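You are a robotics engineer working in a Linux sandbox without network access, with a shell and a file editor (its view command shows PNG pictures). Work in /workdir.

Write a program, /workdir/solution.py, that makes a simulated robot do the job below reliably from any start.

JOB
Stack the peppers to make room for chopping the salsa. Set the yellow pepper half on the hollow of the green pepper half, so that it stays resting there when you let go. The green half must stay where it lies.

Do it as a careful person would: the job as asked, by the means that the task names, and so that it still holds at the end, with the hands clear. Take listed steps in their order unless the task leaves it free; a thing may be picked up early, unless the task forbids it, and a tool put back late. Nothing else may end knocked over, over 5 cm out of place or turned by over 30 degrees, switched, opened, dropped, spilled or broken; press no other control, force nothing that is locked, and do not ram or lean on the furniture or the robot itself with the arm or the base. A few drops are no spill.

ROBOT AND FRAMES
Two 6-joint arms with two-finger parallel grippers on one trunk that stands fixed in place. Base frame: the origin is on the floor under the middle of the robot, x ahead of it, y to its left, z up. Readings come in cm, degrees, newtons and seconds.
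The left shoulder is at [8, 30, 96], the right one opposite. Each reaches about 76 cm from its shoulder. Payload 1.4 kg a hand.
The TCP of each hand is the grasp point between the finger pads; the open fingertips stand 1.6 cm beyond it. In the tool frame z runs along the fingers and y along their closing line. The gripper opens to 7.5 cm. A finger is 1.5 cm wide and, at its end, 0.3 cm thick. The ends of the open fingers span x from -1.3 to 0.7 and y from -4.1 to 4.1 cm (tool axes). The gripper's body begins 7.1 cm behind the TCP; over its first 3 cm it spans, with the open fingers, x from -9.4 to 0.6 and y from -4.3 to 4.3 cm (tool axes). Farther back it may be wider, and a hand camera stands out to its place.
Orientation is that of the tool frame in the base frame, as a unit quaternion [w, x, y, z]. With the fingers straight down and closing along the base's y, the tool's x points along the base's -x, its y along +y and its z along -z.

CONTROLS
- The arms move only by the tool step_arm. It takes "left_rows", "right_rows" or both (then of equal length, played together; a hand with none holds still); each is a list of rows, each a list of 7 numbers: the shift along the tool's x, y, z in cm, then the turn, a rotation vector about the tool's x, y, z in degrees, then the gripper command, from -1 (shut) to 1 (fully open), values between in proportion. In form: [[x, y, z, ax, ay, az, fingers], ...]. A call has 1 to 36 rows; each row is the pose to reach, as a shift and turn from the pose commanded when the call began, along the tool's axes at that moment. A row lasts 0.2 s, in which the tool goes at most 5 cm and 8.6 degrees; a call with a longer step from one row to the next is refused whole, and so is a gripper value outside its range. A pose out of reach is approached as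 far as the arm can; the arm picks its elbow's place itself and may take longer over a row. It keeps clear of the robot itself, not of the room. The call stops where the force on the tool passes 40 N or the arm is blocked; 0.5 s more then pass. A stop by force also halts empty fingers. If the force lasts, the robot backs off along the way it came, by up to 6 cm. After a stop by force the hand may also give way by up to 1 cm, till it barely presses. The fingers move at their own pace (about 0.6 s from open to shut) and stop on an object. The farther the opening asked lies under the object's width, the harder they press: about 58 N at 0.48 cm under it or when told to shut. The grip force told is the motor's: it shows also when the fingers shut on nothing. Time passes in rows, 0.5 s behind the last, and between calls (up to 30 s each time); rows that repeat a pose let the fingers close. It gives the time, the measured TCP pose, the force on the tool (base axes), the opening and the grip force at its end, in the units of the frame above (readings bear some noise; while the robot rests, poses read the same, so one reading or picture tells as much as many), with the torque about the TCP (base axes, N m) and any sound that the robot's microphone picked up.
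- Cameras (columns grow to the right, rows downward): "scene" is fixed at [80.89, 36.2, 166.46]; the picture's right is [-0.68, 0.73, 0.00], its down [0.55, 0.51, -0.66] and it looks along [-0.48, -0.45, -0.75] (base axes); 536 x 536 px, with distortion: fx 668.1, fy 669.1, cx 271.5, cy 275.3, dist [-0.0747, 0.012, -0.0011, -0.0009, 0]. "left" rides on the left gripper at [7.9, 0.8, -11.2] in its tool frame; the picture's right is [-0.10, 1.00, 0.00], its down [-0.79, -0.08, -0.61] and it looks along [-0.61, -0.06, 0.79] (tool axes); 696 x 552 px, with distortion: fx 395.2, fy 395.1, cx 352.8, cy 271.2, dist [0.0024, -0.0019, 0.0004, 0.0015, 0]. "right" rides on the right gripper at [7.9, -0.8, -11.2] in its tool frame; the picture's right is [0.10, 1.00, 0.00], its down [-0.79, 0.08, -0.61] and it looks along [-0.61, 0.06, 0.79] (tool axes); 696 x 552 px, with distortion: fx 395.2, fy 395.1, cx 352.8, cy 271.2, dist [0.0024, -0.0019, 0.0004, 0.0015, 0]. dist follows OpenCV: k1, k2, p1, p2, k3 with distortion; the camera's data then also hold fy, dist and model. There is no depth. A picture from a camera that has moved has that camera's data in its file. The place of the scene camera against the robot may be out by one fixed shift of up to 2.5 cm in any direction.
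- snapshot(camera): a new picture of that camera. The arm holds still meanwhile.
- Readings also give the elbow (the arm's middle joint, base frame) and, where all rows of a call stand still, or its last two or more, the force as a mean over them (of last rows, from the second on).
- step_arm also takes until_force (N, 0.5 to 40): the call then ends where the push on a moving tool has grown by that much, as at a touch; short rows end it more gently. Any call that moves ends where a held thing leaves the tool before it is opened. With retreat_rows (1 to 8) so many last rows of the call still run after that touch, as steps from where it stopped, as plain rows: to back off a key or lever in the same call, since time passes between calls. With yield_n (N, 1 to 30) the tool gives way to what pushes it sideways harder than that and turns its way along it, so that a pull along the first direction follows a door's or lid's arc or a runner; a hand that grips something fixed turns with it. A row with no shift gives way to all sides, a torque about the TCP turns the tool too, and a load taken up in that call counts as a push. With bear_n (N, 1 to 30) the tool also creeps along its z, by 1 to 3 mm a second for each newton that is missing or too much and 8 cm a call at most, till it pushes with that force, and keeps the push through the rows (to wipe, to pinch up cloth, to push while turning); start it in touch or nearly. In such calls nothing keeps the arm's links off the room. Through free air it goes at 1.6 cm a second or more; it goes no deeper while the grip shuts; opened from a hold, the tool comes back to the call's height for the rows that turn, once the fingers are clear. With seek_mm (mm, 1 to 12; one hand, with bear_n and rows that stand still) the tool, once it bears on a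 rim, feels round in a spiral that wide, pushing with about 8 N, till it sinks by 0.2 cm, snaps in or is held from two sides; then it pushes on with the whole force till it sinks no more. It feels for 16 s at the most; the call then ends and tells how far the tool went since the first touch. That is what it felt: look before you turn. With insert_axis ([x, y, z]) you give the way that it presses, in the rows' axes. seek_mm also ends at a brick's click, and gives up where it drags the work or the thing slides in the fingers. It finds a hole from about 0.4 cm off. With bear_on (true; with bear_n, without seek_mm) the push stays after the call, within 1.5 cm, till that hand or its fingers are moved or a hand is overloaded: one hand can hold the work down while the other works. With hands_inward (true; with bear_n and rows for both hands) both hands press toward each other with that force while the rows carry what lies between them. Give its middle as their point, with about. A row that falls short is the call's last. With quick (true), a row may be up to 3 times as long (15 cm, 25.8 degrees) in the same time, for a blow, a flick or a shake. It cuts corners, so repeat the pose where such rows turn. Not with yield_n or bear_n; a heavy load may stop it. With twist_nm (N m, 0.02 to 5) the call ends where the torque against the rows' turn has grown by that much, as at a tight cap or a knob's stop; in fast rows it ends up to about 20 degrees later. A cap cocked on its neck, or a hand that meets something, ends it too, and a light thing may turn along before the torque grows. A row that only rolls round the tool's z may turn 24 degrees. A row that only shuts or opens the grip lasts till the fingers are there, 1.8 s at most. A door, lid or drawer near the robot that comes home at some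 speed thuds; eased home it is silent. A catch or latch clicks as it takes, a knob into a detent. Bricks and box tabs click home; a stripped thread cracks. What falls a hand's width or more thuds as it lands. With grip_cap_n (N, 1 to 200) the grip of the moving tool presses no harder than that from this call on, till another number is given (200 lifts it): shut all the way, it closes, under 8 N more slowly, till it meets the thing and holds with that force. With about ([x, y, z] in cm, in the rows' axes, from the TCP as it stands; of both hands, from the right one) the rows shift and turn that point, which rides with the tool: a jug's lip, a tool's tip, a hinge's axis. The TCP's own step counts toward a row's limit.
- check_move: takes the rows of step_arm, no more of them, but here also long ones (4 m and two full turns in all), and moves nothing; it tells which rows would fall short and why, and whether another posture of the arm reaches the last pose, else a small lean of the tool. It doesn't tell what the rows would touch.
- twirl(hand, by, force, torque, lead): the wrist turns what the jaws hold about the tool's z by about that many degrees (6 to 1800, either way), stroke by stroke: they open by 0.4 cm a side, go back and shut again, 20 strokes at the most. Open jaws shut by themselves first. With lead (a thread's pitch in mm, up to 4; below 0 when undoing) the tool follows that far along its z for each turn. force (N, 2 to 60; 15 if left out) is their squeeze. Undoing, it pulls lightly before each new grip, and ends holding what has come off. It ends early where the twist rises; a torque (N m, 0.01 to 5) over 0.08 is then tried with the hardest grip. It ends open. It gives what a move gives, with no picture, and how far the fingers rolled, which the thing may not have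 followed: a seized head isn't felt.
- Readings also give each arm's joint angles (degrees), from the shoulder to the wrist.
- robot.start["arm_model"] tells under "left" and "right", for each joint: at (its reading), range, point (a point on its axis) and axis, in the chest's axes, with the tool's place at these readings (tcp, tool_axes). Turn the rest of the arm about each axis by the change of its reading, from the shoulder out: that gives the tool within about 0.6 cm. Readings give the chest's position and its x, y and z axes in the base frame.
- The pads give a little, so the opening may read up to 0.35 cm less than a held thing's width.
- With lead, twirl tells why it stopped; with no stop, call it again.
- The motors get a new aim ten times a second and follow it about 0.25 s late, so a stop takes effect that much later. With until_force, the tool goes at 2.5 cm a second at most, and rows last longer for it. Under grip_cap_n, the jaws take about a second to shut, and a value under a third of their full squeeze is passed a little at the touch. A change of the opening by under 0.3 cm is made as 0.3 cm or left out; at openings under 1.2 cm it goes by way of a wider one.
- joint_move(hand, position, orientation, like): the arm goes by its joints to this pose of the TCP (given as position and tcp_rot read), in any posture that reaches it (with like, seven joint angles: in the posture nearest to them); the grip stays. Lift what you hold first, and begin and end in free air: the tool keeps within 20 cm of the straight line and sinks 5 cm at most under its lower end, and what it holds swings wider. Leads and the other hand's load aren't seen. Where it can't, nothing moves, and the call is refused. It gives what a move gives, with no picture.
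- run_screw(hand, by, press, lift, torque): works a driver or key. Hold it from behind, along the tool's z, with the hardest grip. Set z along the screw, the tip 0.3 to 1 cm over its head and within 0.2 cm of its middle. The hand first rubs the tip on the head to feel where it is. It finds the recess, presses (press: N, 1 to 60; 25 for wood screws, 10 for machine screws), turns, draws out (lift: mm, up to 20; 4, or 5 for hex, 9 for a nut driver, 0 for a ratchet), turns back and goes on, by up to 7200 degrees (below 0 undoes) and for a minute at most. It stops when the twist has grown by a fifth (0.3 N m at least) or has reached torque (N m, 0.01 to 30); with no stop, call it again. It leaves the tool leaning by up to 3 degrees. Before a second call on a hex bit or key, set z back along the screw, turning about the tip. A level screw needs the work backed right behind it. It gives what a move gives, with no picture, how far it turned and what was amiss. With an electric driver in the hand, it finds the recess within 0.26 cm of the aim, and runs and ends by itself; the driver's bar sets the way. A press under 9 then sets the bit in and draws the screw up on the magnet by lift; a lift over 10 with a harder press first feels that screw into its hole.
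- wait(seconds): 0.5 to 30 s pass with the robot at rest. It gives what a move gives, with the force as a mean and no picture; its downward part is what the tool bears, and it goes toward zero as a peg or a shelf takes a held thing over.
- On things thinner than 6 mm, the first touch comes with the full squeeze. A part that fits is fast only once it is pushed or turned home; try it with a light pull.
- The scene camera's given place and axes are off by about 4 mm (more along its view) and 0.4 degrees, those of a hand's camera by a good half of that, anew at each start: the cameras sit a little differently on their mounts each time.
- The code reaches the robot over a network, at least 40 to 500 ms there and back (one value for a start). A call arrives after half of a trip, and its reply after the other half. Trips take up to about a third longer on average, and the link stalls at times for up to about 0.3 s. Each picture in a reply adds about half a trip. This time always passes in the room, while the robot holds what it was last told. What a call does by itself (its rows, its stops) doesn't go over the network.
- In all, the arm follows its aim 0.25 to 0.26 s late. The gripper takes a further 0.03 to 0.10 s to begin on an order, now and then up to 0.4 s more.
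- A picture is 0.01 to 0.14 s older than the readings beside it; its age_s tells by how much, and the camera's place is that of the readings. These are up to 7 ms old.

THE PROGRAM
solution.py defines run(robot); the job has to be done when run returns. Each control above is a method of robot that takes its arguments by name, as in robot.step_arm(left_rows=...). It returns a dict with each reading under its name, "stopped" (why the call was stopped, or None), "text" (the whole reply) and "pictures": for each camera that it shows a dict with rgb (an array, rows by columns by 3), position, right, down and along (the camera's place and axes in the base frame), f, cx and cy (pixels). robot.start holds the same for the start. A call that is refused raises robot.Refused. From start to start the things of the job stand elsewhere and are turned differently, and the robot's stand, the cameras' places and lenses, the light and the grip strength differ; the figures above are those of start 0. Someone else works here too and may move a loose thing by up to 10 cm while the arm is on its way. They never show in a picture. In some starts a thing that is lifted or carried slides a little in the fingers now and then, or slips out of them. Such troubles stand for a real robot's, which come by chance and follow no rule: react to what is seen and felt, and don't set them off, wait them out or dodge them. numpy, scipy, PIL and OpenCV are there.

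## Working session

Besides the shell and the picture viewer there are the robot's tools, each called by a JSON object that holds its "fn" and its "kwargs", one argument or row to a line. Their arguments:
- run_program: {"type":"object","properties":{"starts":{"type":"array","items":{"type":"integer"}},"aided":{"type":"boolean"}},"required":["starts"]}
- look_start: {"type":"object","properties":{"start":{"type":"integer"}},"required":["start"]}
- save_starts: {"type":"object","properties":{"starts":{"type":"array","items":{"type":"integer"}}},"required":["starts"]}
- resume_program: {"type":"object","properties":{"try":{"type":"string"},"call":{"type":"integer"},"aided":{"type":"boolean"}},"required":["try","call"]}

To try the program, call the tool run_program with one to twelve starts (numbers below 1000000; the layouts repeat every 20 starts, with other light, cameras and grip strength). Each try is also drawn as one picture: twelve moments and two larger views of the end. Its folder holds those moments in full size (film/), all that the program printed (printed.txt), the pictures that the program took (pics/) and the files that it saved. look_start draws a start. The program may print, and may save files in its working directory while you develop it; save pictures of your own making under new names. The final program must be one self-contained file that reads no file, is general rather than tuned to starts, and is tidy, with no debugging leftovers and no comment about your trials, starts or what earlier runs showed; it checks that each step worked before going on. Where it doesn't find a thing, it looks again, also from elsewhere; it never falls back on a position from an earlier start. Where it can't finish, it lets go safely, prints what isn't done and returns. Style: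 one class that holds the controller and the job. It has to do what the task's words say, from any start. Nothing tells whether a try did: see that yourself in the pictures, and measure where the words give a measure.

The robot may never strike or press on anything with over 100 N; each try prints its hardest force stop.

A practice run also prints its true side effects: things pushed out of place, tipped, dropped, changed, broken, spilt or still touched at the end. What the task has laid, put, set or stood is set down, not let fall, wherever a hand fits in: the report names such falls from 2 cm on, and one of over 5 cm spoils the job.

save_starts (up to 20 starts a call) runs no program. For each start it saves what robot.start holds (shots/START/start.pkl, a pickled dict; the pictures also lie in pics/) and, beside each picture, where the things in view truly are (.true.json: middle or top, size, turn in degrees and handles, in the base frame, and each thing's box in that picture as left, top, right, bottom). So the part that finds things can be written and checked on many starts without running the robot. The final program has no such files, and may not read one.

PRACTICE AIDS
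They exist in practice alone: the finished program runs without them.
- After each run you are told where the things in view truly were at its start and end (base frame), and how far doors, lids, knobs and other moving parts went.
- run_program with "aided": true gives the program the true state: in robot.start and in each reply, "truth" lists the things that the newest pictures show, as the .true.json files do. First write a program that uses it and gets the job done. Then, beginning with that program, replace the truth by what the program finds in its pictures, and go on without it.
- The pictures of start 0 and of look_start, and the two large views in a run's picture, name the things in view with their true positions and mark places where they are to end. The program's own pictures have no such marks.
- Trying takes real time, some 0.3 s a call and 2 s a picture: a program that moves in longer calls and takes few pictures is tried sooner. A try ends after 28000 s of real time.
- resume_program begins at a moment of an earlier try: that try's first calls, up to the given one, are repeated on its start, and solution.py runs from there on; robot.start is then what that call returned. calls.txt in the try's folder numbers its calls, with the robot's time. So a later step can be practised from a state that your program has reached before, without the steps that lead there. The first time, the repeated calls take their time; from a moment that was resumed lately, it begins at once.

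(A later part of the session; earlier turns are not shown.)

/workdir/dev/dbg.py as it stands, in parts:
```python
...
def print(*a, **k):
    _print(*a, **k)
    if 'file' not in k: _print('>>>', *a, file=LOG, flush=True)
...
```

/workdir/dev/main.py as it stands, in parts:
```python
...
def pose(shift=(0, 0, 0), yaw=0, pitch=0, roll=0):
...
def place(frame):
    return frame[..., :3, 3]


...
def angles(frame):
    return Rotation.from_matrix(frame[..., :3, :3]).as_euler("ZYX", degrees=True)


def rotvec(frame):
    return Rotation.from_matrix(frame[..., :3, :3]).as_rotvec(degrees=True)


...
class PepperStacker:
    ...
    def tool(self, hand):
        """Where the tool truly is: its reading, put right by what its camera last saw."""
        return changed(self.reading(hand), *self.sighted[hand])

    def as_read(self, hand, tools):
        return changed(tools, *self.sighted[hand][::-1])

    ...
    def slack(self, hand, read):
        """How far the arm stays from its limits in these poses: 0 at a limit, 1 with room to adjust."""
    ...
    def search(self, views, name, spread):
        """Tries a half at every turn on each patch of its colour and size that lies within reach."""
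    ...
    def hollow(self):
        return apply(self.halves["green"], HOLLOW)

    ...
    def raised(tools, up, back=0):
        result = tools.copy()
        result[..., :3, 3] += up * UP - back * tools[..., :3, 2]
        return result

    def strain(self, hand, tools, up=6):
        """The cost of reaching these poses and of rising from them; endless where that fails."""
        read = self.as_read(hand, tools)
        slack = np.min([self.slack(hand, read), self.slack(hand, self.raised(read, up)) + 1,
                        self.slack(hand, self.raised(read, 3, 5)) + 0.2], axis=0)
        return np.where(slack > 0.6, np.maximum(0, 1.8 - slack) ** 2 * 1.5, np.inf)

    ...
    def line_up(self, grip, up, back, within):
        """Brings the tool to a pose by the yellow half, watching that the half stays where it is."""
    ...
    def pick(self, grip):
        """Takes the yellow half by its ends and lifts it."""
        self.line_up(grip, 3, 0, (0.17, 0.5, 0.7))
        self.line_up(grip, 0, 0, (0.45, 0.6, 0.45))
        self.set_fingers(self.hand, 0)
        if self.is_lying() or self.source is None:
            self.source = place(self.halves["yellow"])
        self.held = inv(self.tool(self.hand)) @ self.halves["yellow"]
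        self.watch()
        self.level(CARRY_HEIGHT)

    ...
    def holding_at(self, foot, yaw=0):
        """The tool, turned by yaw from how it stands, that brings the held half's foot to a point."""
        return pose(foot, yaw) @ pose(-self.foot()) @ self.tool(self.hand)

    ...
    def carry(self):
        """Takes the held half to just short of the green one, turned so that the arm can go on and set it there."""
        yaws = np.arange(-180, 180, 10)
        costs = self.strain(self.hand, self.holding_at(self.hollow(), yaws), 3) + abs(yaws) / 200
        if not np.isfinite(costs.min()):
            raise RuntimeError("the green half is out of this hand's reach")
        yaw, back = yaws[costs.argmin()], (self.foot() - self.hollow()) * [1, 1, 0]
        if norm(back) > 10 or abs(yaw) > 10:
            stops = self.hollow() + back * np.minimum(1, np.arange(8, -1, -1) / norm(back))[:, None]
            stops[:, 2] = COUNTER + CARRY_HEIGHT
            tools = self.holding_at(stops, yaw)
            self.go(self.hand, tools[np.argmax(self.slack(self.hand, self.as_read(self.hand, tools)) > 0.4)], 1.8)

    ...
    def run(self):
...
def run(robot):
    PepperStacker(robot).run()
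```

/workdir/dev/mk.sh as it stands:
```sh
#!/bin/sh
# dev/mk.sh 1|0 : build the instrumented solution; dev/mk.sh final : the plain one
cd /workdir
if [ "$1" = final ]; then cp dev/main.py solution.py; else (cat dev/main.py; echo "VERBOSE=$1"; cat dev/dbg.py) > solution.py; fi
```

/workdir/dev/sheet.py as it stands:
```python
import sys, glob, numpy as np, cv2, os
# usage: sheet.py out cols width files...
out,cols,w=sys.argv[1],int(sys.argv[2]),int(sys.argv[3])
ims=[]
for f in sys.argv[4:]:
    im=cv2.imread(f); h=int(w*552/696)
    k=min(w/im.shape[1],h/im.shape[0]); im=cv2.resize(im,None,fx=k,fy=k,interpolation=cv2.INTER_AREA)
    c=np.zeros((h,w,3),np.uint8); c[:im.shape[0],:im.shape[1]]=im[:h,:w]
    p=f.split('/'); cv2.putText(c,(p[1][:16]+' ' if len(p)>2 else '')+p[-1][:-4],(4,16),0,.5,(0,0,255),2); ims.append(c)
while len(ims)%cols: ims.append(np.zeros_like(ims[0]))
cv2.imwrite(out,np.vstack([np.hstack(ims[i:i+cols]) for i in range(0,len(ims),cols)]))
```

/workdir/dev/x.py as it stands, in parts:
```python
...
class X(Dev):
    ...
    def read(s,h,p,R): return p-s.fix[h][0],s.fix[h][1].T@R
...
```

View /workdir/runs/038_start507/film.png

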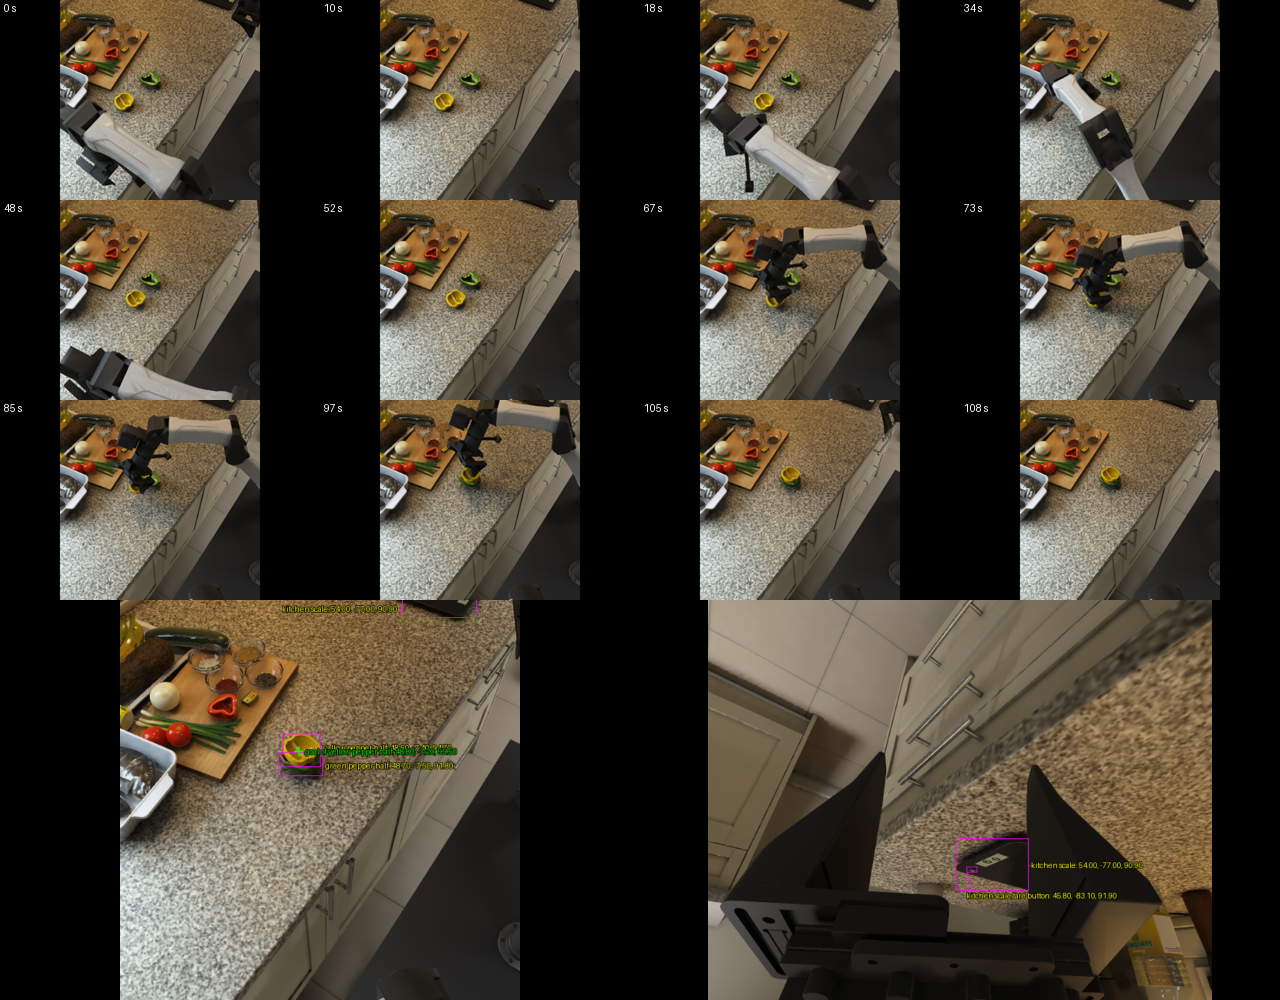

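```bash
cd /workdir; cat > dev/gstat.py <<'E'
import re,glob,sys
rows=[]
for f in sorted(glob.glob('runs/0[2-9]*/log.txt')):
    L=open(f).read().splitlines(); last=None
    for i,l in enumerate(L):
        m=re.search(r'PLAN (\w+) (\w+) ypr \[([^\]]*)\] slack (\S+)',l)
        if m: last=(m.group(1),m.group(2),[float(x) for x in m.group(3).split()],float(m.group(4)))
        if last and last[1]!='draw' and re.search(r'mv . 4 .* gap (\S+) (\S+)',l):
            g,fo=map(float,re.search(r'gap (\S+) (\S+)',l).groups())
            if 5<g<7.2 and fo>5:
                rest=' '.join(x for x in L[i:i+25] if x.startswith('>>>') and 'rests' not in x)
                rows.append((f.split('/')[1],*last,g,rest[:110])); last=None
for r in rows:
    if abs(r[3][2])>1 or r[4]<1.3 or r[-1]: print(r)
print(len(rows))
E
python3 dev/gstat.py
```

```text
('020_start20', 'right', 'stack', [94.19, -44.45, -11.24], 1.2, 6.51, '')
('020_start25', 'left', 'stack', [37.48, -35.0, -0.0], 6.1, 6.3, '>>> A step failed: the left arm stopped short: out of reach.')
('020_start32', 'left', 'stack', [7.97, -40.0, 0.0], 0.9, 6.33, '>>> A step failed: the left arm cannot reach that far.')
('020_start32', 'left', 'stack', [9.28, -42.7, -3.34], 2.0, 6.29, '')
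('022_start121', 'left', 'stack', [-86.51, -29.68, 9.22], 2.9, 6.24, '')
('024_start124', 'left', 'stack', [-17.74, -30.0, -0.0], 4.7, 6.24, '>>> A step failed: injected slip.')
('024_start126', 'left', 'stack', [-2.34, -45.0, 0.0], 3.7, 6.3, '>>> A step failed: injected slip.')
('024_start127', 'left', 'stack', [-112.7, -39.53, 10.4], 2.2, 6.27, '')
('024_start131', 'right', 'stack', [64.71, -25.0, 0.0], 2.6, 6.21, '>>> A step failed: injected slip.')
('024_start133', 'left', 'stack', [-56.91, -40.0, 0.0], 3.6, 6.3, '>>> A step failed: injected slip.')
('024_start135', 'right', 'stack', [86.38, -30.0, 0.0], 2.0, 6.27, '>>> A step failed: injected slip.')
('024_start137', 'left', 'stack', [-21.3, -45.0, 0.0], 4.8, 6.23, '>>> A step failed: injected slip. >>> A step failed: the yellow half has moved.')
('024_start139', 'left', 'stack', [-29.61, -40.0, 0.0], 5.6, 6.25, '>>> A step failed: injected slip.')
('024_start139', 'left', 'stack', [-18.26, -37.35, -19.61], 3.6, 6.18, '')
('025_start124', 'left', 'stack', [-18.68, -30.0, -0.0], 4.7, 6.21, '>>> A step failed: injected slip.')
('025_start133', 'left', 'stack', [-56.01, -40.0, 0.0], 3.7, 6.33, '>>> A step failed: injected slip.')
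('025_start137', 'left', 'stack', [-18.9, -45.0, 0.0], 4.8, 6.29, '>>> A step failed: injected slip.')
('025_start137', 'right', 'stack', [-26.33, -34.61, 9.74], 2.0, 6.24, '')
('025_start139', 'left', 'stack', [-31.12, -40.0, -0.0], 5.6, 6.22, '>>> A step failed: injected slip.')
('025_start141', 'left', 'stack', [-85.39, -29.68, 9.22], 3.0, 6.29, '>>> A step failed: injected slip.')
('025_start142', 'left', 'stack', [-30.82, -45.0, -0.0], 4.4, 6.29, '>>> A step failed: injected slip.')
('025_start145', 'left', 'stack', [31.26, -40.0, 0.0], 6.0, 6.32, '>>> A step failed: injected slip.')
('025_start147', 'right', 'stack', [76.91, -25.0, 0.0], 4.2, 6.26, '>>> A step failed: injected slip.')
('025_start148', 'right', 'stack', [90.87, -30.0, -0.0], 2.3, 6.4, '>>> A step failed: injected slip.')
('025_start151', 'right', 'stack', [65.6, -25.0, 0.0], 2.6, 6.21, '>>> A step failed: injected slip.')
('025_start155', 'left', 'stack', [-93.6, -30.0, 0.0], 5.7, 6.29, '>>> A step failed: injected slip.')
('025_start156', 'right', 'stack', [21.34, -35.0, 0.0], 1.4, 6.3, '>>> A step failed: injected slip.')
('026_start40000', 'right', 'stack', [97.18, -44.45, -11.24], 0.9, 6.41, '')
('026_start5007', 'left', 'stack', [-108.54, -39.53, 10.4], 2.5, 6.28, '')
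('027_start200', 'right', 'stack', [96.76, -44.45, -11.24], 0.9, 6.31, '')
('028_start221', 'left', 'stack', [-86.13, -29.68, 9.22], 3.1, 6.21, '')
('028_start283', 'right', 'stack', [26.29, -40.0, 0.0], 1.2, 6.33, '')
('029_start161', 'left', 'stack', [-89.19, -29.68, 9.22], 2.9, 6.24, '')
('029_start166', 'left', 'stack', [-1.79, -35.0, 0.0], 5.0, 6.29, ">>> A step failed: the green half is out of this hand's reach.")
('038_start507', 'left', 'stack', [-110.09, -39.53, 10.4], 2.4, 6.33, '>>> A step failed: the left arm stopped short: stopped in row 7 (left hand): the held thing left the tool; the')
('038_start512', 'right', 'stack', [-7.67, -29.68, 9.22], 1.4, 6.29, '')
('038_start543', 'right', 'stack', [25.86, -45.0, 0.0], 1.1, 6.29, '')
('038_start547', 'left', 'stack', [-109.2, -39.53, 10.4], 2.4, 6.3, '')
('038_start574', 'left', 'stack', [-61.13, -45.0, 0.0], 5.9, 6.4, ">>> A step failed: the green half is out of this hand's reach.")
('038_start574', 'left', 'stack', [-62.01, -45.0, 0.0], 5.8, 6.29, ">>> A step failed: the green half is out of this hand's reach.")
('038_start574', 'left', 'stack', [-61.01, -45.0, 0.0], 5.8, 6.27, ">>> A step failed: the green half is out of this hand's reach.")
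('038_start581', 'left', 'stack', [-87.96, -29.68, 9.22], 2.9, 6.25, '')
('038_start647', 'left', 'stack', [-107.81, -39.53, 10.4], 2.6, 6.29, '')
142
```

```bash
cd /workdir; ls runs/038_start507 runs/038_start507/pics; cat runs/038_start507/calls.txt | sed -n 10,18p | cut -c1-400; python3 - <<'E'
import pickle
st,log=pickle.load(open('runs/038_start507/log.pkl','rb'))
print(log[13][2]['text'])
E
```

```text
runs/038_start507:
calls.txt
film
film.png
log.pkl
log.txt
pics
printed.txt
solution.py
v003.jpg
v006.jpg
v009.jpg
v011.jpg
v013.jpg
v019.jpg
v022.jpg
v025.jpg
v030.jpg
v032.jpg
v035.jpg
v041.jpg
v043.jpg
v051.jpg

runs/038_start507/pics:
000_left.json
000_left.png
000_right.json
000_right.png
000_scene.json
000_scene.png
004_scene.json
004_scene.png
008_left.json
008_left.png
012_left.json
012_left.png
014_left.json
014_left.png
017_left.json
017_left.png
025_scene.json
025_scene.png
029_right.json
029_right.png
033_right.json
033_right.png
039_right.json
039_right.png
041_right.json
041_right.png
045_right.json
045_right.png
052_right.json
052_right.png
055_right.json
055_right.png
061_right.json
061_right.png
065_scene.json
065_scene.png
10 30.8 s step_arm
11 31.1 s snapshot
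12 34.2 s step_arm
13 34.5 s snapshot
14 38.1 s step_arm
15 40.3 s step_arm
16 42.0 s step_arm
17 47.6 s step_arm
18 51.8 s step_arm
time_s: 38.1
left_position: [50.73, 6.55, 98.31]
left_tcp_rot: [0.283, 0.75, 0.56, -0.208]
left_ft_force: [-5.2, 1.7, -2.8]
left_moment: [-0.04, -0.03, -0.08]
left_finger_gap: 4.77
left_gripper_force: 0.1
left_joint angles: [19.9, 40.8, 0.0, 52.2, 70.2, 51.9, -80.8]
left_elbow: [24.1, 23.39, 115.98]
right_position: [19.9, -53.84, 101.98]
right_tcp_rot: [0.149, 0.494, 0.852, -0.086]
right_ft_force: [0.3, -0.3, -0.2]
right_moment: [0.0, -0.01, 0.03]
right_finger_gap: 7.51
right_gripper_force: 0.1
right_joint angles: [-59.7, -7.2, 0.0, 102.1, 65.4, 90.2, 0.5]
right_elbow: [5.31, -28.89, 122.2]
left joints allow a turn about the tool's z of: [30.0, -50.0]
chest position: [0.0, -0.01, 95.99]
chest axes: [[1.0, 0.0, 0.0], [0.0, 1.0, 0.0], [0.0, 0.0, 1.0]]
stopped in row 7 (left hand): the held thing left the tool; the commanded pose is now the measured one
```

```bash
cd /workdir; cat > dev/replay.py <<'E'
import pickle,sys,importlib.util,numpy as np
np.set_printoptions(precision=2,suppress=True,linewidth=200)
def load(path):
    sp=importlib.util.spec_from_file_location('m',path); m=importlib.util.module_from_spec(sp); sp.loader.exec_module(m); return m
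class Done(Exception): pass
class Rep:
    class Refused(Exception): pass
    def __init__(s,d,stop=None): s.start,s.log=pickle.load(open(d+'/log.pkl','rb')); s.n=0; s.stop=stop or len(s.log)
    def __getattr__(s,name):
        def call(**k):
            if s.n>=s.stop or s.log[s.n][0]!=name: raise Done(s.n)
            s.n+=1; return s.log[s.n-1][2]
        return call
if __name__=='__main__':
    m=load('dev/main.py'); 
    class D(m.PepperStacker):
        def sl(s,hand,tools,up=3):
            read=s.as_read(hand,tools)
            return np.array([s.slack(hand,read),s.slack(hand,s.raised(read,up))+1,s.slack(hand,s.raised(read,3,5))+.2])
        def plan(s):
            p=super().plan(); g=m.pose(s.hollow(),np.arange(0,360,10))@p[2]; a=s.sl(p[0],g); i=a.min(0).argmax()
            print(s.robot.n,'plan',p[:2],'finish slack',a[:,i],'fix',m.place(s.sighted[p[0]][1])-m.place(s.sighted[p[0]][0]),m.rotvec(s.sighted[p[0]][1]@np.linalg.inv(s.sighted[p[0]][0]))); return p
        def carry(s):
            a=s.sl(s.hand,s.holding_at(s.hollow(),np.arange(-180,180,10))); i=a.min(0).argmax()
            print(s.robot.n,'carry slack',a[:,i],'fix',m.place(s.sighted[s.hand][1])-m.place(s.sighted[s.hand][0]),m.angles(s.tool(s.hand)@m.FINGERS_DOWN)); super().carry()
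    for d in sys.argv[1:]:
        print(d)
        try: D(Rep(d)).run()
        except Done as e: print('done',e)
E
python3 dev/replay.py runs/038_start574 runs/038_start543 runs/038_start598
```

```text
runs/038_start574
3 plan ['left', 'stack'] finish slack [1.22 1.59 1.47] fix [0. 0. 0.] [0. 0. 0.]
6 plan ['left', 'shift'] finish slack [-3.73 -3.35 -4.25] fix [ 1.02  3.19 -0.17] [ 1.68 -0.68 -2.7 ]
8 plan ['left', 'stack'] finish slack [0.65 1.04 1.01] fix [ 0.96  3.18 -0.05] [ 1.78  0.05 -3.27]
10 plan ['left', 'stack'] finish slack [0.64 1.02 0.99] fix [ 0.84  3.05 -0.39] [ 2.44 -0.43 -3.02]
24 carry slack [0.54 0.92 0.87] fix [ 0.93  3.22 -0.49] [-58.79 -44.82  -0.31]
A step failed: the green half is out of this hand's reach.
35 plan ['left', 'stack'] finish slack [0.61 0.99 0.95] fix [ 0.87  3.   -0.34] [ 2.09 -0.59 -2.85]
38 plan ['left', 'shift'] finish slack [-3.76 -3.39 -4.3 ] fix [ 1.01  3.2  -0.22] [ 1.71 -0.95 -2.56]
40 plan ['left', 'stack'] finish slack [0.65 1.04 1.01] fix [ 0.97  3.22 -0.05] [ 1.82  0.03 -3.3 ]
42 plan ['left', 'stack'] finish slack [0.63 1.01 0.97] fix [ 0.85  3.05 -0.38] [ 2.34 -0.53 -2.97]
55 carry slack [0.44 0.82 0.75] fix [ 0.94  3.22 -0.43] [-59.18 -44.12  -0.44]
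A step failed: the green half is out of this hand's reach.
68 plan ['left', 'shift'] finish slack [-3.67 -3.3  -4.19] fix [ 0.85  3.01 -0.34] [ 2.08 -0.55 -2.9 ]
71 plan ['left', 'stack'] finish slack [0.64 1.02 1.  ] fix [ 1.    3.23 -0.06] [ 1.8   0.09 -3.28]
73 plan ['left', 'stack'] finish slack [0.61 0.99 0.96] fix [ 0.84  3.08 -0.4 ] [ 2.44 -0.48 -2.98]
88 carry slack [0.56 0.95 0.92] fix [ 0.89  3.13 -0.44] [-60.55 -44.79   0.2 ]
A step failed: the green half is out of this hand's reach.
99 plan ['left', 'shift'] finish slack [-2.66 -2.29 -2.99] fix [ 0.88  3.11 -0.27] [ 2.   -0.8  -2.93]
102 plan ['left', 'shift'] finish slack [-3.66 -3.29 -4.18] fix [ 1.04  3.19 -0.13] [ 1.66 -0.19 -3.18]
124 plan ['right', 'stack'] finish slack [5.23 5.35 3.86] fix [0. 0. 0.] [0. 0. 0.]
127 plan ['right', 'stack'] finish slack [4.76 4.88 2.94] fix [0.77 2.35 0.11] [-0.13 -0.51  0.85]
137 carry slack [4.88 5.01 3.16] fix [0.76 2.33 0.11] [ 78.75 -19.87   0.03]
The yellow half rests on the hollow of the green half.
runs/038_start543
5 plan ['left', 'draw'] finish slack [2.1  2.5  2.15] fix [0. 0. 0.] [0. 0. 0.]
8 plan ['left', 'draw'] finish slack [3.08 3.46 3.29] fix [-0.55 -2.19 -0.64] [ 3.32  2.03 -3.12]
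30 plan ['right', 'stack'] finish slack [5.88 6.1  5.67] fix [0. 0. 0.] [0. 0. 0.]
33 plan ['right', 'stack'] finish slack [5.4  5.64 5.25] fix [-0.25 -2.65 -0.25] [-2.92 -0.73 -0.68]
35 plan ['right', 'stack'] finish slack [5.35 5.59 5.19] fix [-0.29 -2.52 -0.33] [-2.92 -0.89 -0.67]
54 carry slack [5.42 5.65 5.26] fix [-0.34 -2.46 -0.45] [ 24.48 -45.07   0.02]
The yellow half rests on the hollow of the green half.
runs/038_start598
5 plan ['right', 'draw'] finish slack [5.88 7.01 5.82] fix [0. 0. 0.] [0. 0. 0.]
8 plan ['right', 'draw'] finish slack [5.94 6.94 5.94] fix [-0.1  -2.18 -1.  ] [-2.53  1.4  -0.72]
22 plan ['right', 'stack'] finish slack [6.34 6.54 5.52] fix [-0.03 -2.19 -0.9 ] [-2.63  1.47 -0.72]
25 plan ['right', 'stack'] finish slack [6.37 6.51 5.49] fix [-0.17 -2.35 -0.87] [-3.02  1.51 -1.02]
44 carry slack [6.06 6.17 5.15] fix [-0.21 -2.24 -0.36] [ 35.65 -35.57  -0.02]
The yellow half rests on the hollow of the green half.
```

```bash
cd /workdir; cp dev/main.py dev/main_v038.py; python3 - <<'E'
p='dev/main.py'; s=open(p).read()
def rep(a,b):
    global s
    assert s.count(a)==1,(a,s.count(a)); s=s.replace(a,b)
rep("def strain(self, hand, tools, up=6):","def strain(self, hand, tools, up=6, least=0.6):")
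rep("return np.where(slack > 0.6, np.maximum(0, 1.8 - slack) ** 2 * 1.5, np.inf)","return np.where(slack > least, np.maximum(0, 1.8 - slack) ** 3 * 4.5, np.inf)")
rep("costs = self.strain(self.hand, self.holding_at(self.hollow(), yaws), 3) + abs(yaws) / 200","costs = self.strain(self.hand, self.holding_at(self.hollow(), yaws), 3, least=0.25) + abs(yaws) / 200")
rep("self.line_up(grip, 3, 0, (0.17, 0.5, 0.7))","self.line_up(grip, 3.5, 0, (0.17, 0.5, 0.7))")
open(p,'w').write(s)
E
sh dev/mk.sh 1
```

```text
(no output)
```

{"fn": "run_program", "kwargs": {
  "starts": [574,620,507,166,567,607,600,614,623,632,636,659]
}}

```text
start 574: the program ran to its end; ended at 126 s after 58 calls; force stops 0; side effects: none; picture: runs/039_start574/film.png
truly, at the start (base frame, cm): yellow pepper half middle [51.2, 9.0, 91.5], turned -146.0 degrees; green pepper half middle [45.3, -18.6, 91.8], turned -85.0 degrees; teaspoon middle [46.0, 65.0, 90.7], turned -82.0 degrees; pastry brush middle [54.0, 67.0, 90.6], turned -75.0 degrees; kitchen scale middle [54.0, -77.0, 90.9], turned -86.0 degrees
truly, at the end (base frame, cm): yellow pepper half middle [45.2, -18.6, 94.7], turned -67.0 degrees; green pepper half middle [45.3, -18.5, 91.8], turned -85.0 degrees; teaspoon middle [46.0, 65.0, 90.7], turned -82.0 degrees; pastry brush middle [54.0, 67.0, 90.6], turned -75.0 degrees; kitchen scale tare button middle [45.8, -83.1, 91.9], slid to -0.0 (shut 0.0, open 0.2); kitchen scale middle [54.0, -77.0, 90.9], turned -86.0 degrees
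truly, parts that move: kitchen scale tare button slides from 0 (shut) to 2 (open) mm: -0 at the start, -0 to -0 on the way, -0 at the end
The yellow half rests on the hollow of the green half.

start 620: the program ran to its end; ended at 109 s after 54 calls; force stops 0; side effects: none; picture: runs/039_start620/film.png
truly, at the start (base frame, cm): yellow pepper half middle [50.3, 12.1, 91.5], turned -176.0 degrees; green pepper half middle [52.2, -13.9, 91.8], turned -53.0 degrees; kitchen scale middle [54.0, -72.0, 90.9], turned -86.0 degrees; teaspoon middle [46.0, 70.0, 90.7], turned -82.0 degrees
truly, at the end (base frame, cm): yellow pepper half middle [52.4, -13.9, 94.6], turned 134.0 degrees; green pepper half middle [52.3, -13.8, 91.8], turned -54.0 degrees; teaspoon middle [46.0, 70.0, 90.7], turned -82.0 degrees; kitchen scale tare button middle [45.8, -78.1, 91.9], slid to -0.0 (shut 0.0, open 0.2); kitchen scale middle [54.0, -72.0, 90.9], turned -86.0 degrees; pastry brush middle [54.0, 72.0, 90.6], turned -75.0 degrees
truly, parts that move: kitchen scale tare button slides from 0 (shut) to 2 (open) mm: -0 at the start, -0 to -0 on the way, -0 at the end
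The yellow half rests on the hollow of the green half.

start 507: the program ran to its end; ended at 102 s after 50 calls; force stops 0; side effects: none; picture: runs/039_start507/film.png
truly, at the start (base frame, cm): yellow pepper half middle [50.8, 6.8, 91.5], turned 162.0 degrees; green pepper half middle [48.7, -7.5, 91.8], turned 12.0 degrees; kitchen scale middle [54.0, -77.0, 90.9], turned -86.0 degrees; pastry brush middle [54.0, 67.0, 90.6], turned -75.0 degrees
truly, at the end (base frame, cm): yellow pepper half middle [48.8, -7.4, 94.7], turned 133.0 degrees; green pepper half middle [48.7, -7.5, 91.8], turned 12.0 degrees; pastry brush middle [54.0, 67.0, 90.6], turned -75.0 degrees; kitchen scale tare button middle [45.8, -83.1, 91.9], slid to -0.0 (shut 0.0, open 0.2); kitchen scale middle [54.0, -77.0, 90.9], turned -86.0 degrees
truly, parts that move: kitchen scale tare button slides from 0 (shut) to 2 (open) mm: -0 at the start, -0 to -0 on the way, -0 at the end
The yellow half rests on the hollow of the green half.

start 166: the program ran to its end; ended at 71 s after 36 calls; force stops 0; side effects: none; picture: runs/039_start166/film.png
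truly, at the start (base frame, cm): yellow pepper half middle [42.1, 14.8, 91.5], turned -91.0 degrees; green pepper half middle [50.8, -10.8, 91.8], turned -83.0 degrees; kitchen scale middle [54.0, -72.0, 90.9], turned -86.0 degrees
truly, at the end (base frame, cm): yellow pepper half middle [51.1, -11.0, 94.7], turned -133.0 degrees; green pepper half middle [50.6, -10.8, 91.8], turned -82.0 degrees; teaspoon middle [46.0, 70.0, 90.7], turned -82.0 degrees; kitchen scale tare button middle [45.8, -78.1, 91.9], slid to -0.0 (shut 0.0, open 0.2); pastry brush middle [54.0, 72.0, 90.6], turned -75.0 degrees; kitchen scale middle [54.0, -72.0, 90.9], turned -86.0 degrees
truly, parts that move: kitchen scale tare button slides from 0 (shut) to 2 (open) mm: -0 at the start, -0 to -0 on the way, -0 at the end
The yellow half rests on the hollow of the green half.

start 567: the program ran to its end; ended at 93 s after 52 calls; force stops 0; side effects: none; picture: runs/039_start567/film.png
truly, at the start (base frame, cm): yellow pepper half middle [50.8, 6.8, 91.5], turned 162.0 degrees; green pepper half middle [48.7, -7.5, 91.8], turned 12.0 degrees; kitchen scale tare button middle [45.8, -83.1, 91.9], slid to -0.0 (shut 0.0, open 0.2); pastry brush middle [54.0, 67.0, 90.6], turned -75.0 degrees; kitchen scale middle [54.0, -77.0, 90.9], turned -86.0 degrees
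truly, at the end (base frame, cm): yellow pepper half middle [48.7, -7.5, 94.6], turned 126.0 degrees; green pepper half middle [48.7, -7.5, 91.8], turned 12.0 degrees; pastry brush middle [54.0, 67.0, 90.6], turned -75.0 degrees; kitchen scale tare button middle [45.8, -83.1, 91.9], slid to -0.0 (shut 0.0, open 0.2); kitchen scale middle [54.0, -77.0, 90.9], turned -86.0 degrees
truly, parts that move: kitchen scale tare button slides from 0 (shut) to 2 (open) mm: -0 at the start, -0 to -0 on the way, -0 at the end
The yellow half rests on the hollow of the green half.

start 607: the program ran to its end; ended at 99 s after 47 calls; force stops 0; side effects: none; picture: runs/039_start607/film.png
truly, at the start (base frame, cm): yellow pepper half middle [50.8, 6.8, 91.5], turned 162.0 degrees; green pepper half middle [48.7, -7.5, 91.8], turned 12.0 degrees; pastry brush middle [54.0, 67.0, 90.6], turned -75.0 degrees; kitchen scale middle [54.0, -77.0, 90.9], turned -86.0 degrees
truly, at the end (base frame, cm): yellow pepper half middle [48.7, -7.4, 94.6], turned 122.0 degrees; green pepper half middle [48.7, -7.5, 91.8], turned 12.0 degrees; teaspoon middle [46.0, 65.0, 90.7], turned -82.0 degrees; pastry brush middle [54.0, 67.0, 90.6], turned -75.0 degrees; kitchen scale tare button middle [45.8, -83.1, 91.9], slid to -0.0 (shut 0.0, open 0.2); kitchen scale middle [54.0, -77.0, 90.9], turned -86.0 degrees
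truly, parts that move: kitchen scale tare button slides from 0 (shut) to 2 (open) mm: -0 at the start, -0 to -0 on the way, -0 at the end
The yellow half rests on the hollow of the green half.

start 600: the program ran to its end; ended at 103 s after 57 calls; force stops 0; side effects: none; picture: runs/039_start600/film.png
truly, at the start (base frame, cm): yellow pepper half middle [50.3, 12.1, 91.5], turned -176.0 degrees; green pepper half middle [52.2, -13.9, 91.8], turned -53.0 degrees; kitchen scale middle [54.0, -72.0, 90.9], turned -86.0 degrees; teaspoon middle [46.0, 70.0, 90.7], turned -82.0 degrees
truly, at the end (base frame, cm): yellow pepper half middle [52.4, -13.7, 94.6], turned -59.0 degrees; green pepper half middle [52.3, -13.9, 91.8], turned -53.0 degrees; teaspoon middle [46.0, 70.0, 90.7], turned -82.0 degrees; kitchen scale tare button middle [45.8, -78.1, 91.9], slid to -0.0 (shut 0.0, open 0.2); kitchen scale middle [54.0, -72.0, 90.9], turned -86.0 degrees; pastry brush middle [54.0, 72.0, 90.6], turned -75.0 degrees
truly, parts that move: kitchen scale tare button slides from 0 (shut) to 2 (open) mm: -0 at the start, -0 to -0 on the way, -0 at the end
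The yellow half rests on the hollow of the green half.

start 614: the program ran to its end; ended at 110 s after 55 calls; force stops 0; side effects: none; picture: runs/039_start614/film.png
truly, at the start (base frame, cm): yellow pepper half middle [51.2, 9.0, 91.5], turned -146.0 degrees; green pepper half middle [45.3, -18.6, 91.8], turned -85.0 degrees; teaspoon middle [46.0, 65.0, 90.7], turned -82.0 degrees; pastry brush middle [54.0, 67.0, 90.6], turned -75.0 degrees; kitchen scale middle [54.0, -77.0, 90.9], turned -86.0 degrees
truly, at the end (base frame, cm): yellow pepper half middle [45.3, -18.7, 94.6], turned -88.0 degrees; green pepper half middle [45.3, -18.6, 91.8], turned -85.0 degrees; teaspoon middle [46.0, 65.0, 90.7], turned -82.0 degrees; pastry brush middle [54.0, 67.0, 90.6], turned -75.0 degrees; kitchen scale tare button middle [45.8, -83.1, 91.9], slid to -0.0 (shut 0.0, open 0.2); kitchen scale middle [54.0, -77.0, 90.9], turned -86.0 degrees
truly, parts that move: kitchen scale tare button slides from 0 (shut) to 2 (open) mm: -0 at the start, -0 to -0 on the way, -0 at the end
The yellow half rests on the hollow of the green half.

start 623: the program ran to its end; ended at 115 s after 56 calls; force stops 0; side effects: none; picture: runs/039_start623/film.png
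truly, at the start (base frame, cm): yellow pepper half middle [67.0, 7.4, 91.5], turned -58.0 degrees; green pepper half middle [54.4, -10.9, 91.8], turned -76.0 degrees; teaspoon middle [61.0, 55.0, 90.7], turned -82.0 degrees; right middle cupboard door middle [49.9, -27.6, 50.5], turned to 0.0 degrees (shut 0.0, open 108.0); left middle cupboard door middle [49.9, 17.2, 50.5], turned to 0.0 degrees (shut 0.0, open 108.0); stock cube middle [82.9, -24.4, 92.3], turned -90.0 degrees; pepper bowl middle [83.7, -30.8, 93.7], turned -90.0 degrees
truly, at the end (base frame, cm): yellow pepper half middle [54.5, -11.0, 94.6], turned -65.0 degrees; green pepper half middle [54.4, -10.9, 91.8], turned -75.0 degrees; teaspoon middle [61.0, 55.0, 90.7], turned -82.0 degrees
truly, parts that move: right middle cupboard door turns from 0 (shut) to 108 (open) degrees: 0 at the start, 0 to 0 on the way, 0 at the end; left middle cupboard door turns from 0 (shut) to 108 (open) degrees: 0 at the start, 0 to 0 on the way, 0 at the end
The yellow half rests on the hollow of the green half.

start 632: the program ran to its end; ended at 116 s after 63 calls; force stops 0; side effects: none; picture: runs/039_start632/film.png
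truly, at the start (base frame, cm): yellow pepper half middle [57.4, 0.7, 91.5], turned 103.0 degrees; green pepper half middle [46.4, -3.3, 91.8], turned 71.0 degrees; left middle cupboard door middle [39.9, 27.2, 50.5], turned to 0.0 degrees (shut 0.0, open 108.0); right middle cupboard door middle [39.9, -17.6, 50.5], turned to 0.0 degrees (shut 0.0, open 108.0); pepper bowl middle [73.7, -20.8, 93.7], turned -90.0 degrees; stock cube middle [72.9, -14.4, 92.3], turned -90.0 degrees
truly, at the end (base frame, cm): yellow pepper half middle [46.4, -3.1, 94.6], turned 94.0 degrees; green pepper half middle [46.4, -3.2, 91.8], turned 71.0 degrees; kitchen scale tare button middle [50.8, -83.1, 91.9], slid to -0.0 (shut 0.0, open 0.2)
truly, parts that move: left middle cupboard door turns from 0 (shut) to 108 (open) degrees: 0 at the start, 0 to 0 on the way, 0 at the end; right middle cupboard door turns from 0 (shut) to 108 (open) degrees: 0 at the start, 0 to 0 on the way, 0 at the end; kitchen scale tare button slides from 0 (shut) to 2 (open) mm: -0 at the start, -0 to -0 on the way, -0 at the end
The yellow half rests on the hollow of the green half.

start 636: the program ran to its end; ended at 96 s after 53 calls; force stops 0; side effects: none; picture: runs/039_start636/film.png
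truly, at the start (base frame, cm): yellow pepper half middle [51.1, 10.7, 91.5], turned 75.0 degrees; green pepper half middle [50.8, -19.3, 91.8], turned 94.0 degrees; teaspoon middle [56.0, 60.0, 90.7], turned -82.0 degrees; right middle cupboard door middle [44.9, -22.6, 50.5], turned to 0.0 degrees (shut 0.0, open 108.0); left middle cupboard door middle [44.9, 22.2, 50.5], turned to 0.0 degrees (shut 0.0, open 108.0)
truly, at the end (base frame, cm): yellow pepper half middle [50.4, -19.3, 94.7], turned 95.0 degrees; green pepper half middle [50.8, -19.2, 91.8], turned 94.0 degrees; teaspoon middle [56.0, 60.0, 90.7], turned -82.0 degrees
truly, parts that move: right middle cupboard door turns from 0 (shut) to 108 (open) degrees: 0 at the start, 0 to 0 on the way, 0 at the end; left middle cupboard door turns from 0 (shut) to 108 (open) degrees: 0 at the start, 0 to 0 on the way, 0 at the end
The yellow half rests on the hollow of the green half.

start 659: the program ran to its end; ended at 52 s after 29 calls; force stops 0; side effects: none; picture: runs/039_start659/film.png
truly, at the start (base frame, cm): yellow pepper half middle [48.1, 1.3, 91.5], turned 58.0 degrees; green pepper half middle [43.8, -14.6, 91.8], turned 164.0 degrees; teaspoon middle [46.0, 65.0, 90.7], turned -82.0 degrees; pastry brush middle [54.0, 67.0, 90.6], turned -75.0 degrees; kitchen scale middle [54.0, -77.0, 90.9], turned -86.0 degrees
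truly, at the end (base frame, cm): yellow pepper half middle [44.0, -15.1, 94.6], turned 38.0 degrees; green pepper half middle [43.7, -14.9, 91.8], turned 165.0 degrees; teaspoon middle [46.0, 65.0, 90.7], turned -82.0 degrees; pastry brush middle [54.0, 67.0, 90.6], turned -75.0 degrees; kitchen scale tare button middle [45.8, -83.1, 91.9], slid to -0.0 (shut 0.0, open 0.2); kitchen scale middle [54.0, -77.0, 90.9], turned -86.0 degrees
truly, parts that move: kitchen scale tare button slides from 0 (shut) to 2 (open) mm: -0 at the start, -0 to -0 on the way, -0 at the end
The yellow half rests on the hollow of the green half.
```

```bash
cd /workdir; for s in 038_start507 038_start547 038_start647; do echo $s; grep -n "gap 6\.\|track yellow" runs/$s/log.txt | cut -c1-150 | sed -n 3,8p; done; ls runs/038_start547/*.jpg runs/038_start647/*.jpg
```

```text
038_start507
17:[11|30.8] track yellow True ['l'] mid [51.8   5.22 91.5 ] yaw 160 tilt 0 iou [0.98]
18:[12|34.2]   mv l 4 tool [51.83  5.41 92.59] lag [-0.01 -0.04 -0.56] gap 6.33 9.9 F [5.3, -1.4, 1.1] 
20:[13|34.2] track yellow True ['l'] mid [51.7   5.2  91.48] yaw 158 tilt 0 iou [0.97]
32:[22|62.0] track yellow True ['r'] mid [48.84  1.65 91.5 ] yaw 160 tilt 0 iou [0.97]
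37:[25|68.1] track yellow True ['r'] mid [48.85  1.62 91.5 ] yaw 160 tilt 0 iou [0.97]
43:[30|73.6] track yellow True ['r'] mid [48.88  1.58 91.5 ] yaw 160 tilt 0 iou [0.97]
038_start547
17:[11|31.1] track yellow True ['l'] mid [51.69  6.8  91.5 ] yaw 161 tilt 0 iou [0.98]
18:[12|34.5]   mv l 4 tool [51.78  7.14 92.71] lag [ 0.08  0.01 -0.54] gap 6.3 9.0 F [2.9, 0.3, 0.1] 
20:[13|34.5] track yellow True ['l'] mid [51.63  6.81 91.51] yaw 161 tilt 1 iou [0.96]
21:[14|37.5]   mv l 6 tool [51.56  7.24 97.86] lag [-0.14  0.12  0.12] gap 6.3 9.1 F [-4.9, 2.3, -2.6] 
22:[15|38.5]   mv l 1 tool [51.68  7.16 97.19] lag [-0.24  0.15  0.11] gap 6.3 8.9 F [-12.8, 4.1, -5.3] 
24:[16|38.5] track yellow True ['l'] mid [51.52  6.8  96.02] yaw 160 tilt 0 iou [0.97]
038_start647
18:[12|30.0] track yellow True ['l'] mid [51.81  7.11 91.5 ] yaw 162 tilt 0 iou [0.97]
19:[13|32.9]   mv l 4 tool [51.77  7.36 92.39] lag [-0.02 -0.01 -0.53] gap 6.29 10.3 F [-0.5, 0.1, -0.3] 
21:[14|32.9] track yellow True ['l'] mid [51.65  7.2  91.52] yaw 162 tilt 0 iou [0.97]
22:[15|35.5]   mv l 6 tool [51.68  7.5  97.  ] lag [-0.13  0.1  -0.41] gap 6.29 10.0 F [-4.8, 1.2, -2.3] 
24:[16|35.5] track yellow True ['l'] mid [51.51  7.23 96.22] yaw 162 tilt 0 iou [0.97]
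25:[17|38.6]   mv l 8 tool [50.83  1.04 95.86] lag [ 0.02  0.19 -1.02] gap 6.29 10.1 F [1.3, 0.2, -0.2] 
runs/038_start547/v003.jpg
runs/038_start547/v006.jpg
runs/038_start547/v009.jpg
runs/038_start547/v011.jpg
runs/038_start547/v013.jpg
runs/038_start547/v016.jpg
runs/038_start547/v019.jpg
runs/038_start547/v021.jpg
runs/038_start547/v023.jpg
runs/038_start547/v031.jpg
runs/038_start647/v003.jpg
runs/038_start647/v006.jpg
runs/038_start647/v009.jpg
runs/038_start647/v012.jpg
runs/038_start647/v014.jpg
runs/038_start647/v016.jpg
runs/038_start647/v019.jpg
runs/038_start647/v021.jpg
runs/038_start647/v023.jpg
runs/038_start647/v031.jpg
```

```bash
cd /workdir; python3 dev/sheet.py dev/s.png 3 520 runs/038_start507/pics/017_left.png runs/038_start547/v013.jpg runs/038_start647/v014.jpg runs/038_start507/v011.jpg runs/038_start507/v013.jpg runs/038_start507/v019.jpg; ls runs/038_start507/film
```

```text
00_0s.png
01_10s.png
02_18s.png
03_34s.png
04_48s.png
05_52s.png
06_67s.png
07_73s.png
08_85s.png
09_97s.png
10_105s.png
11_108s.png
```

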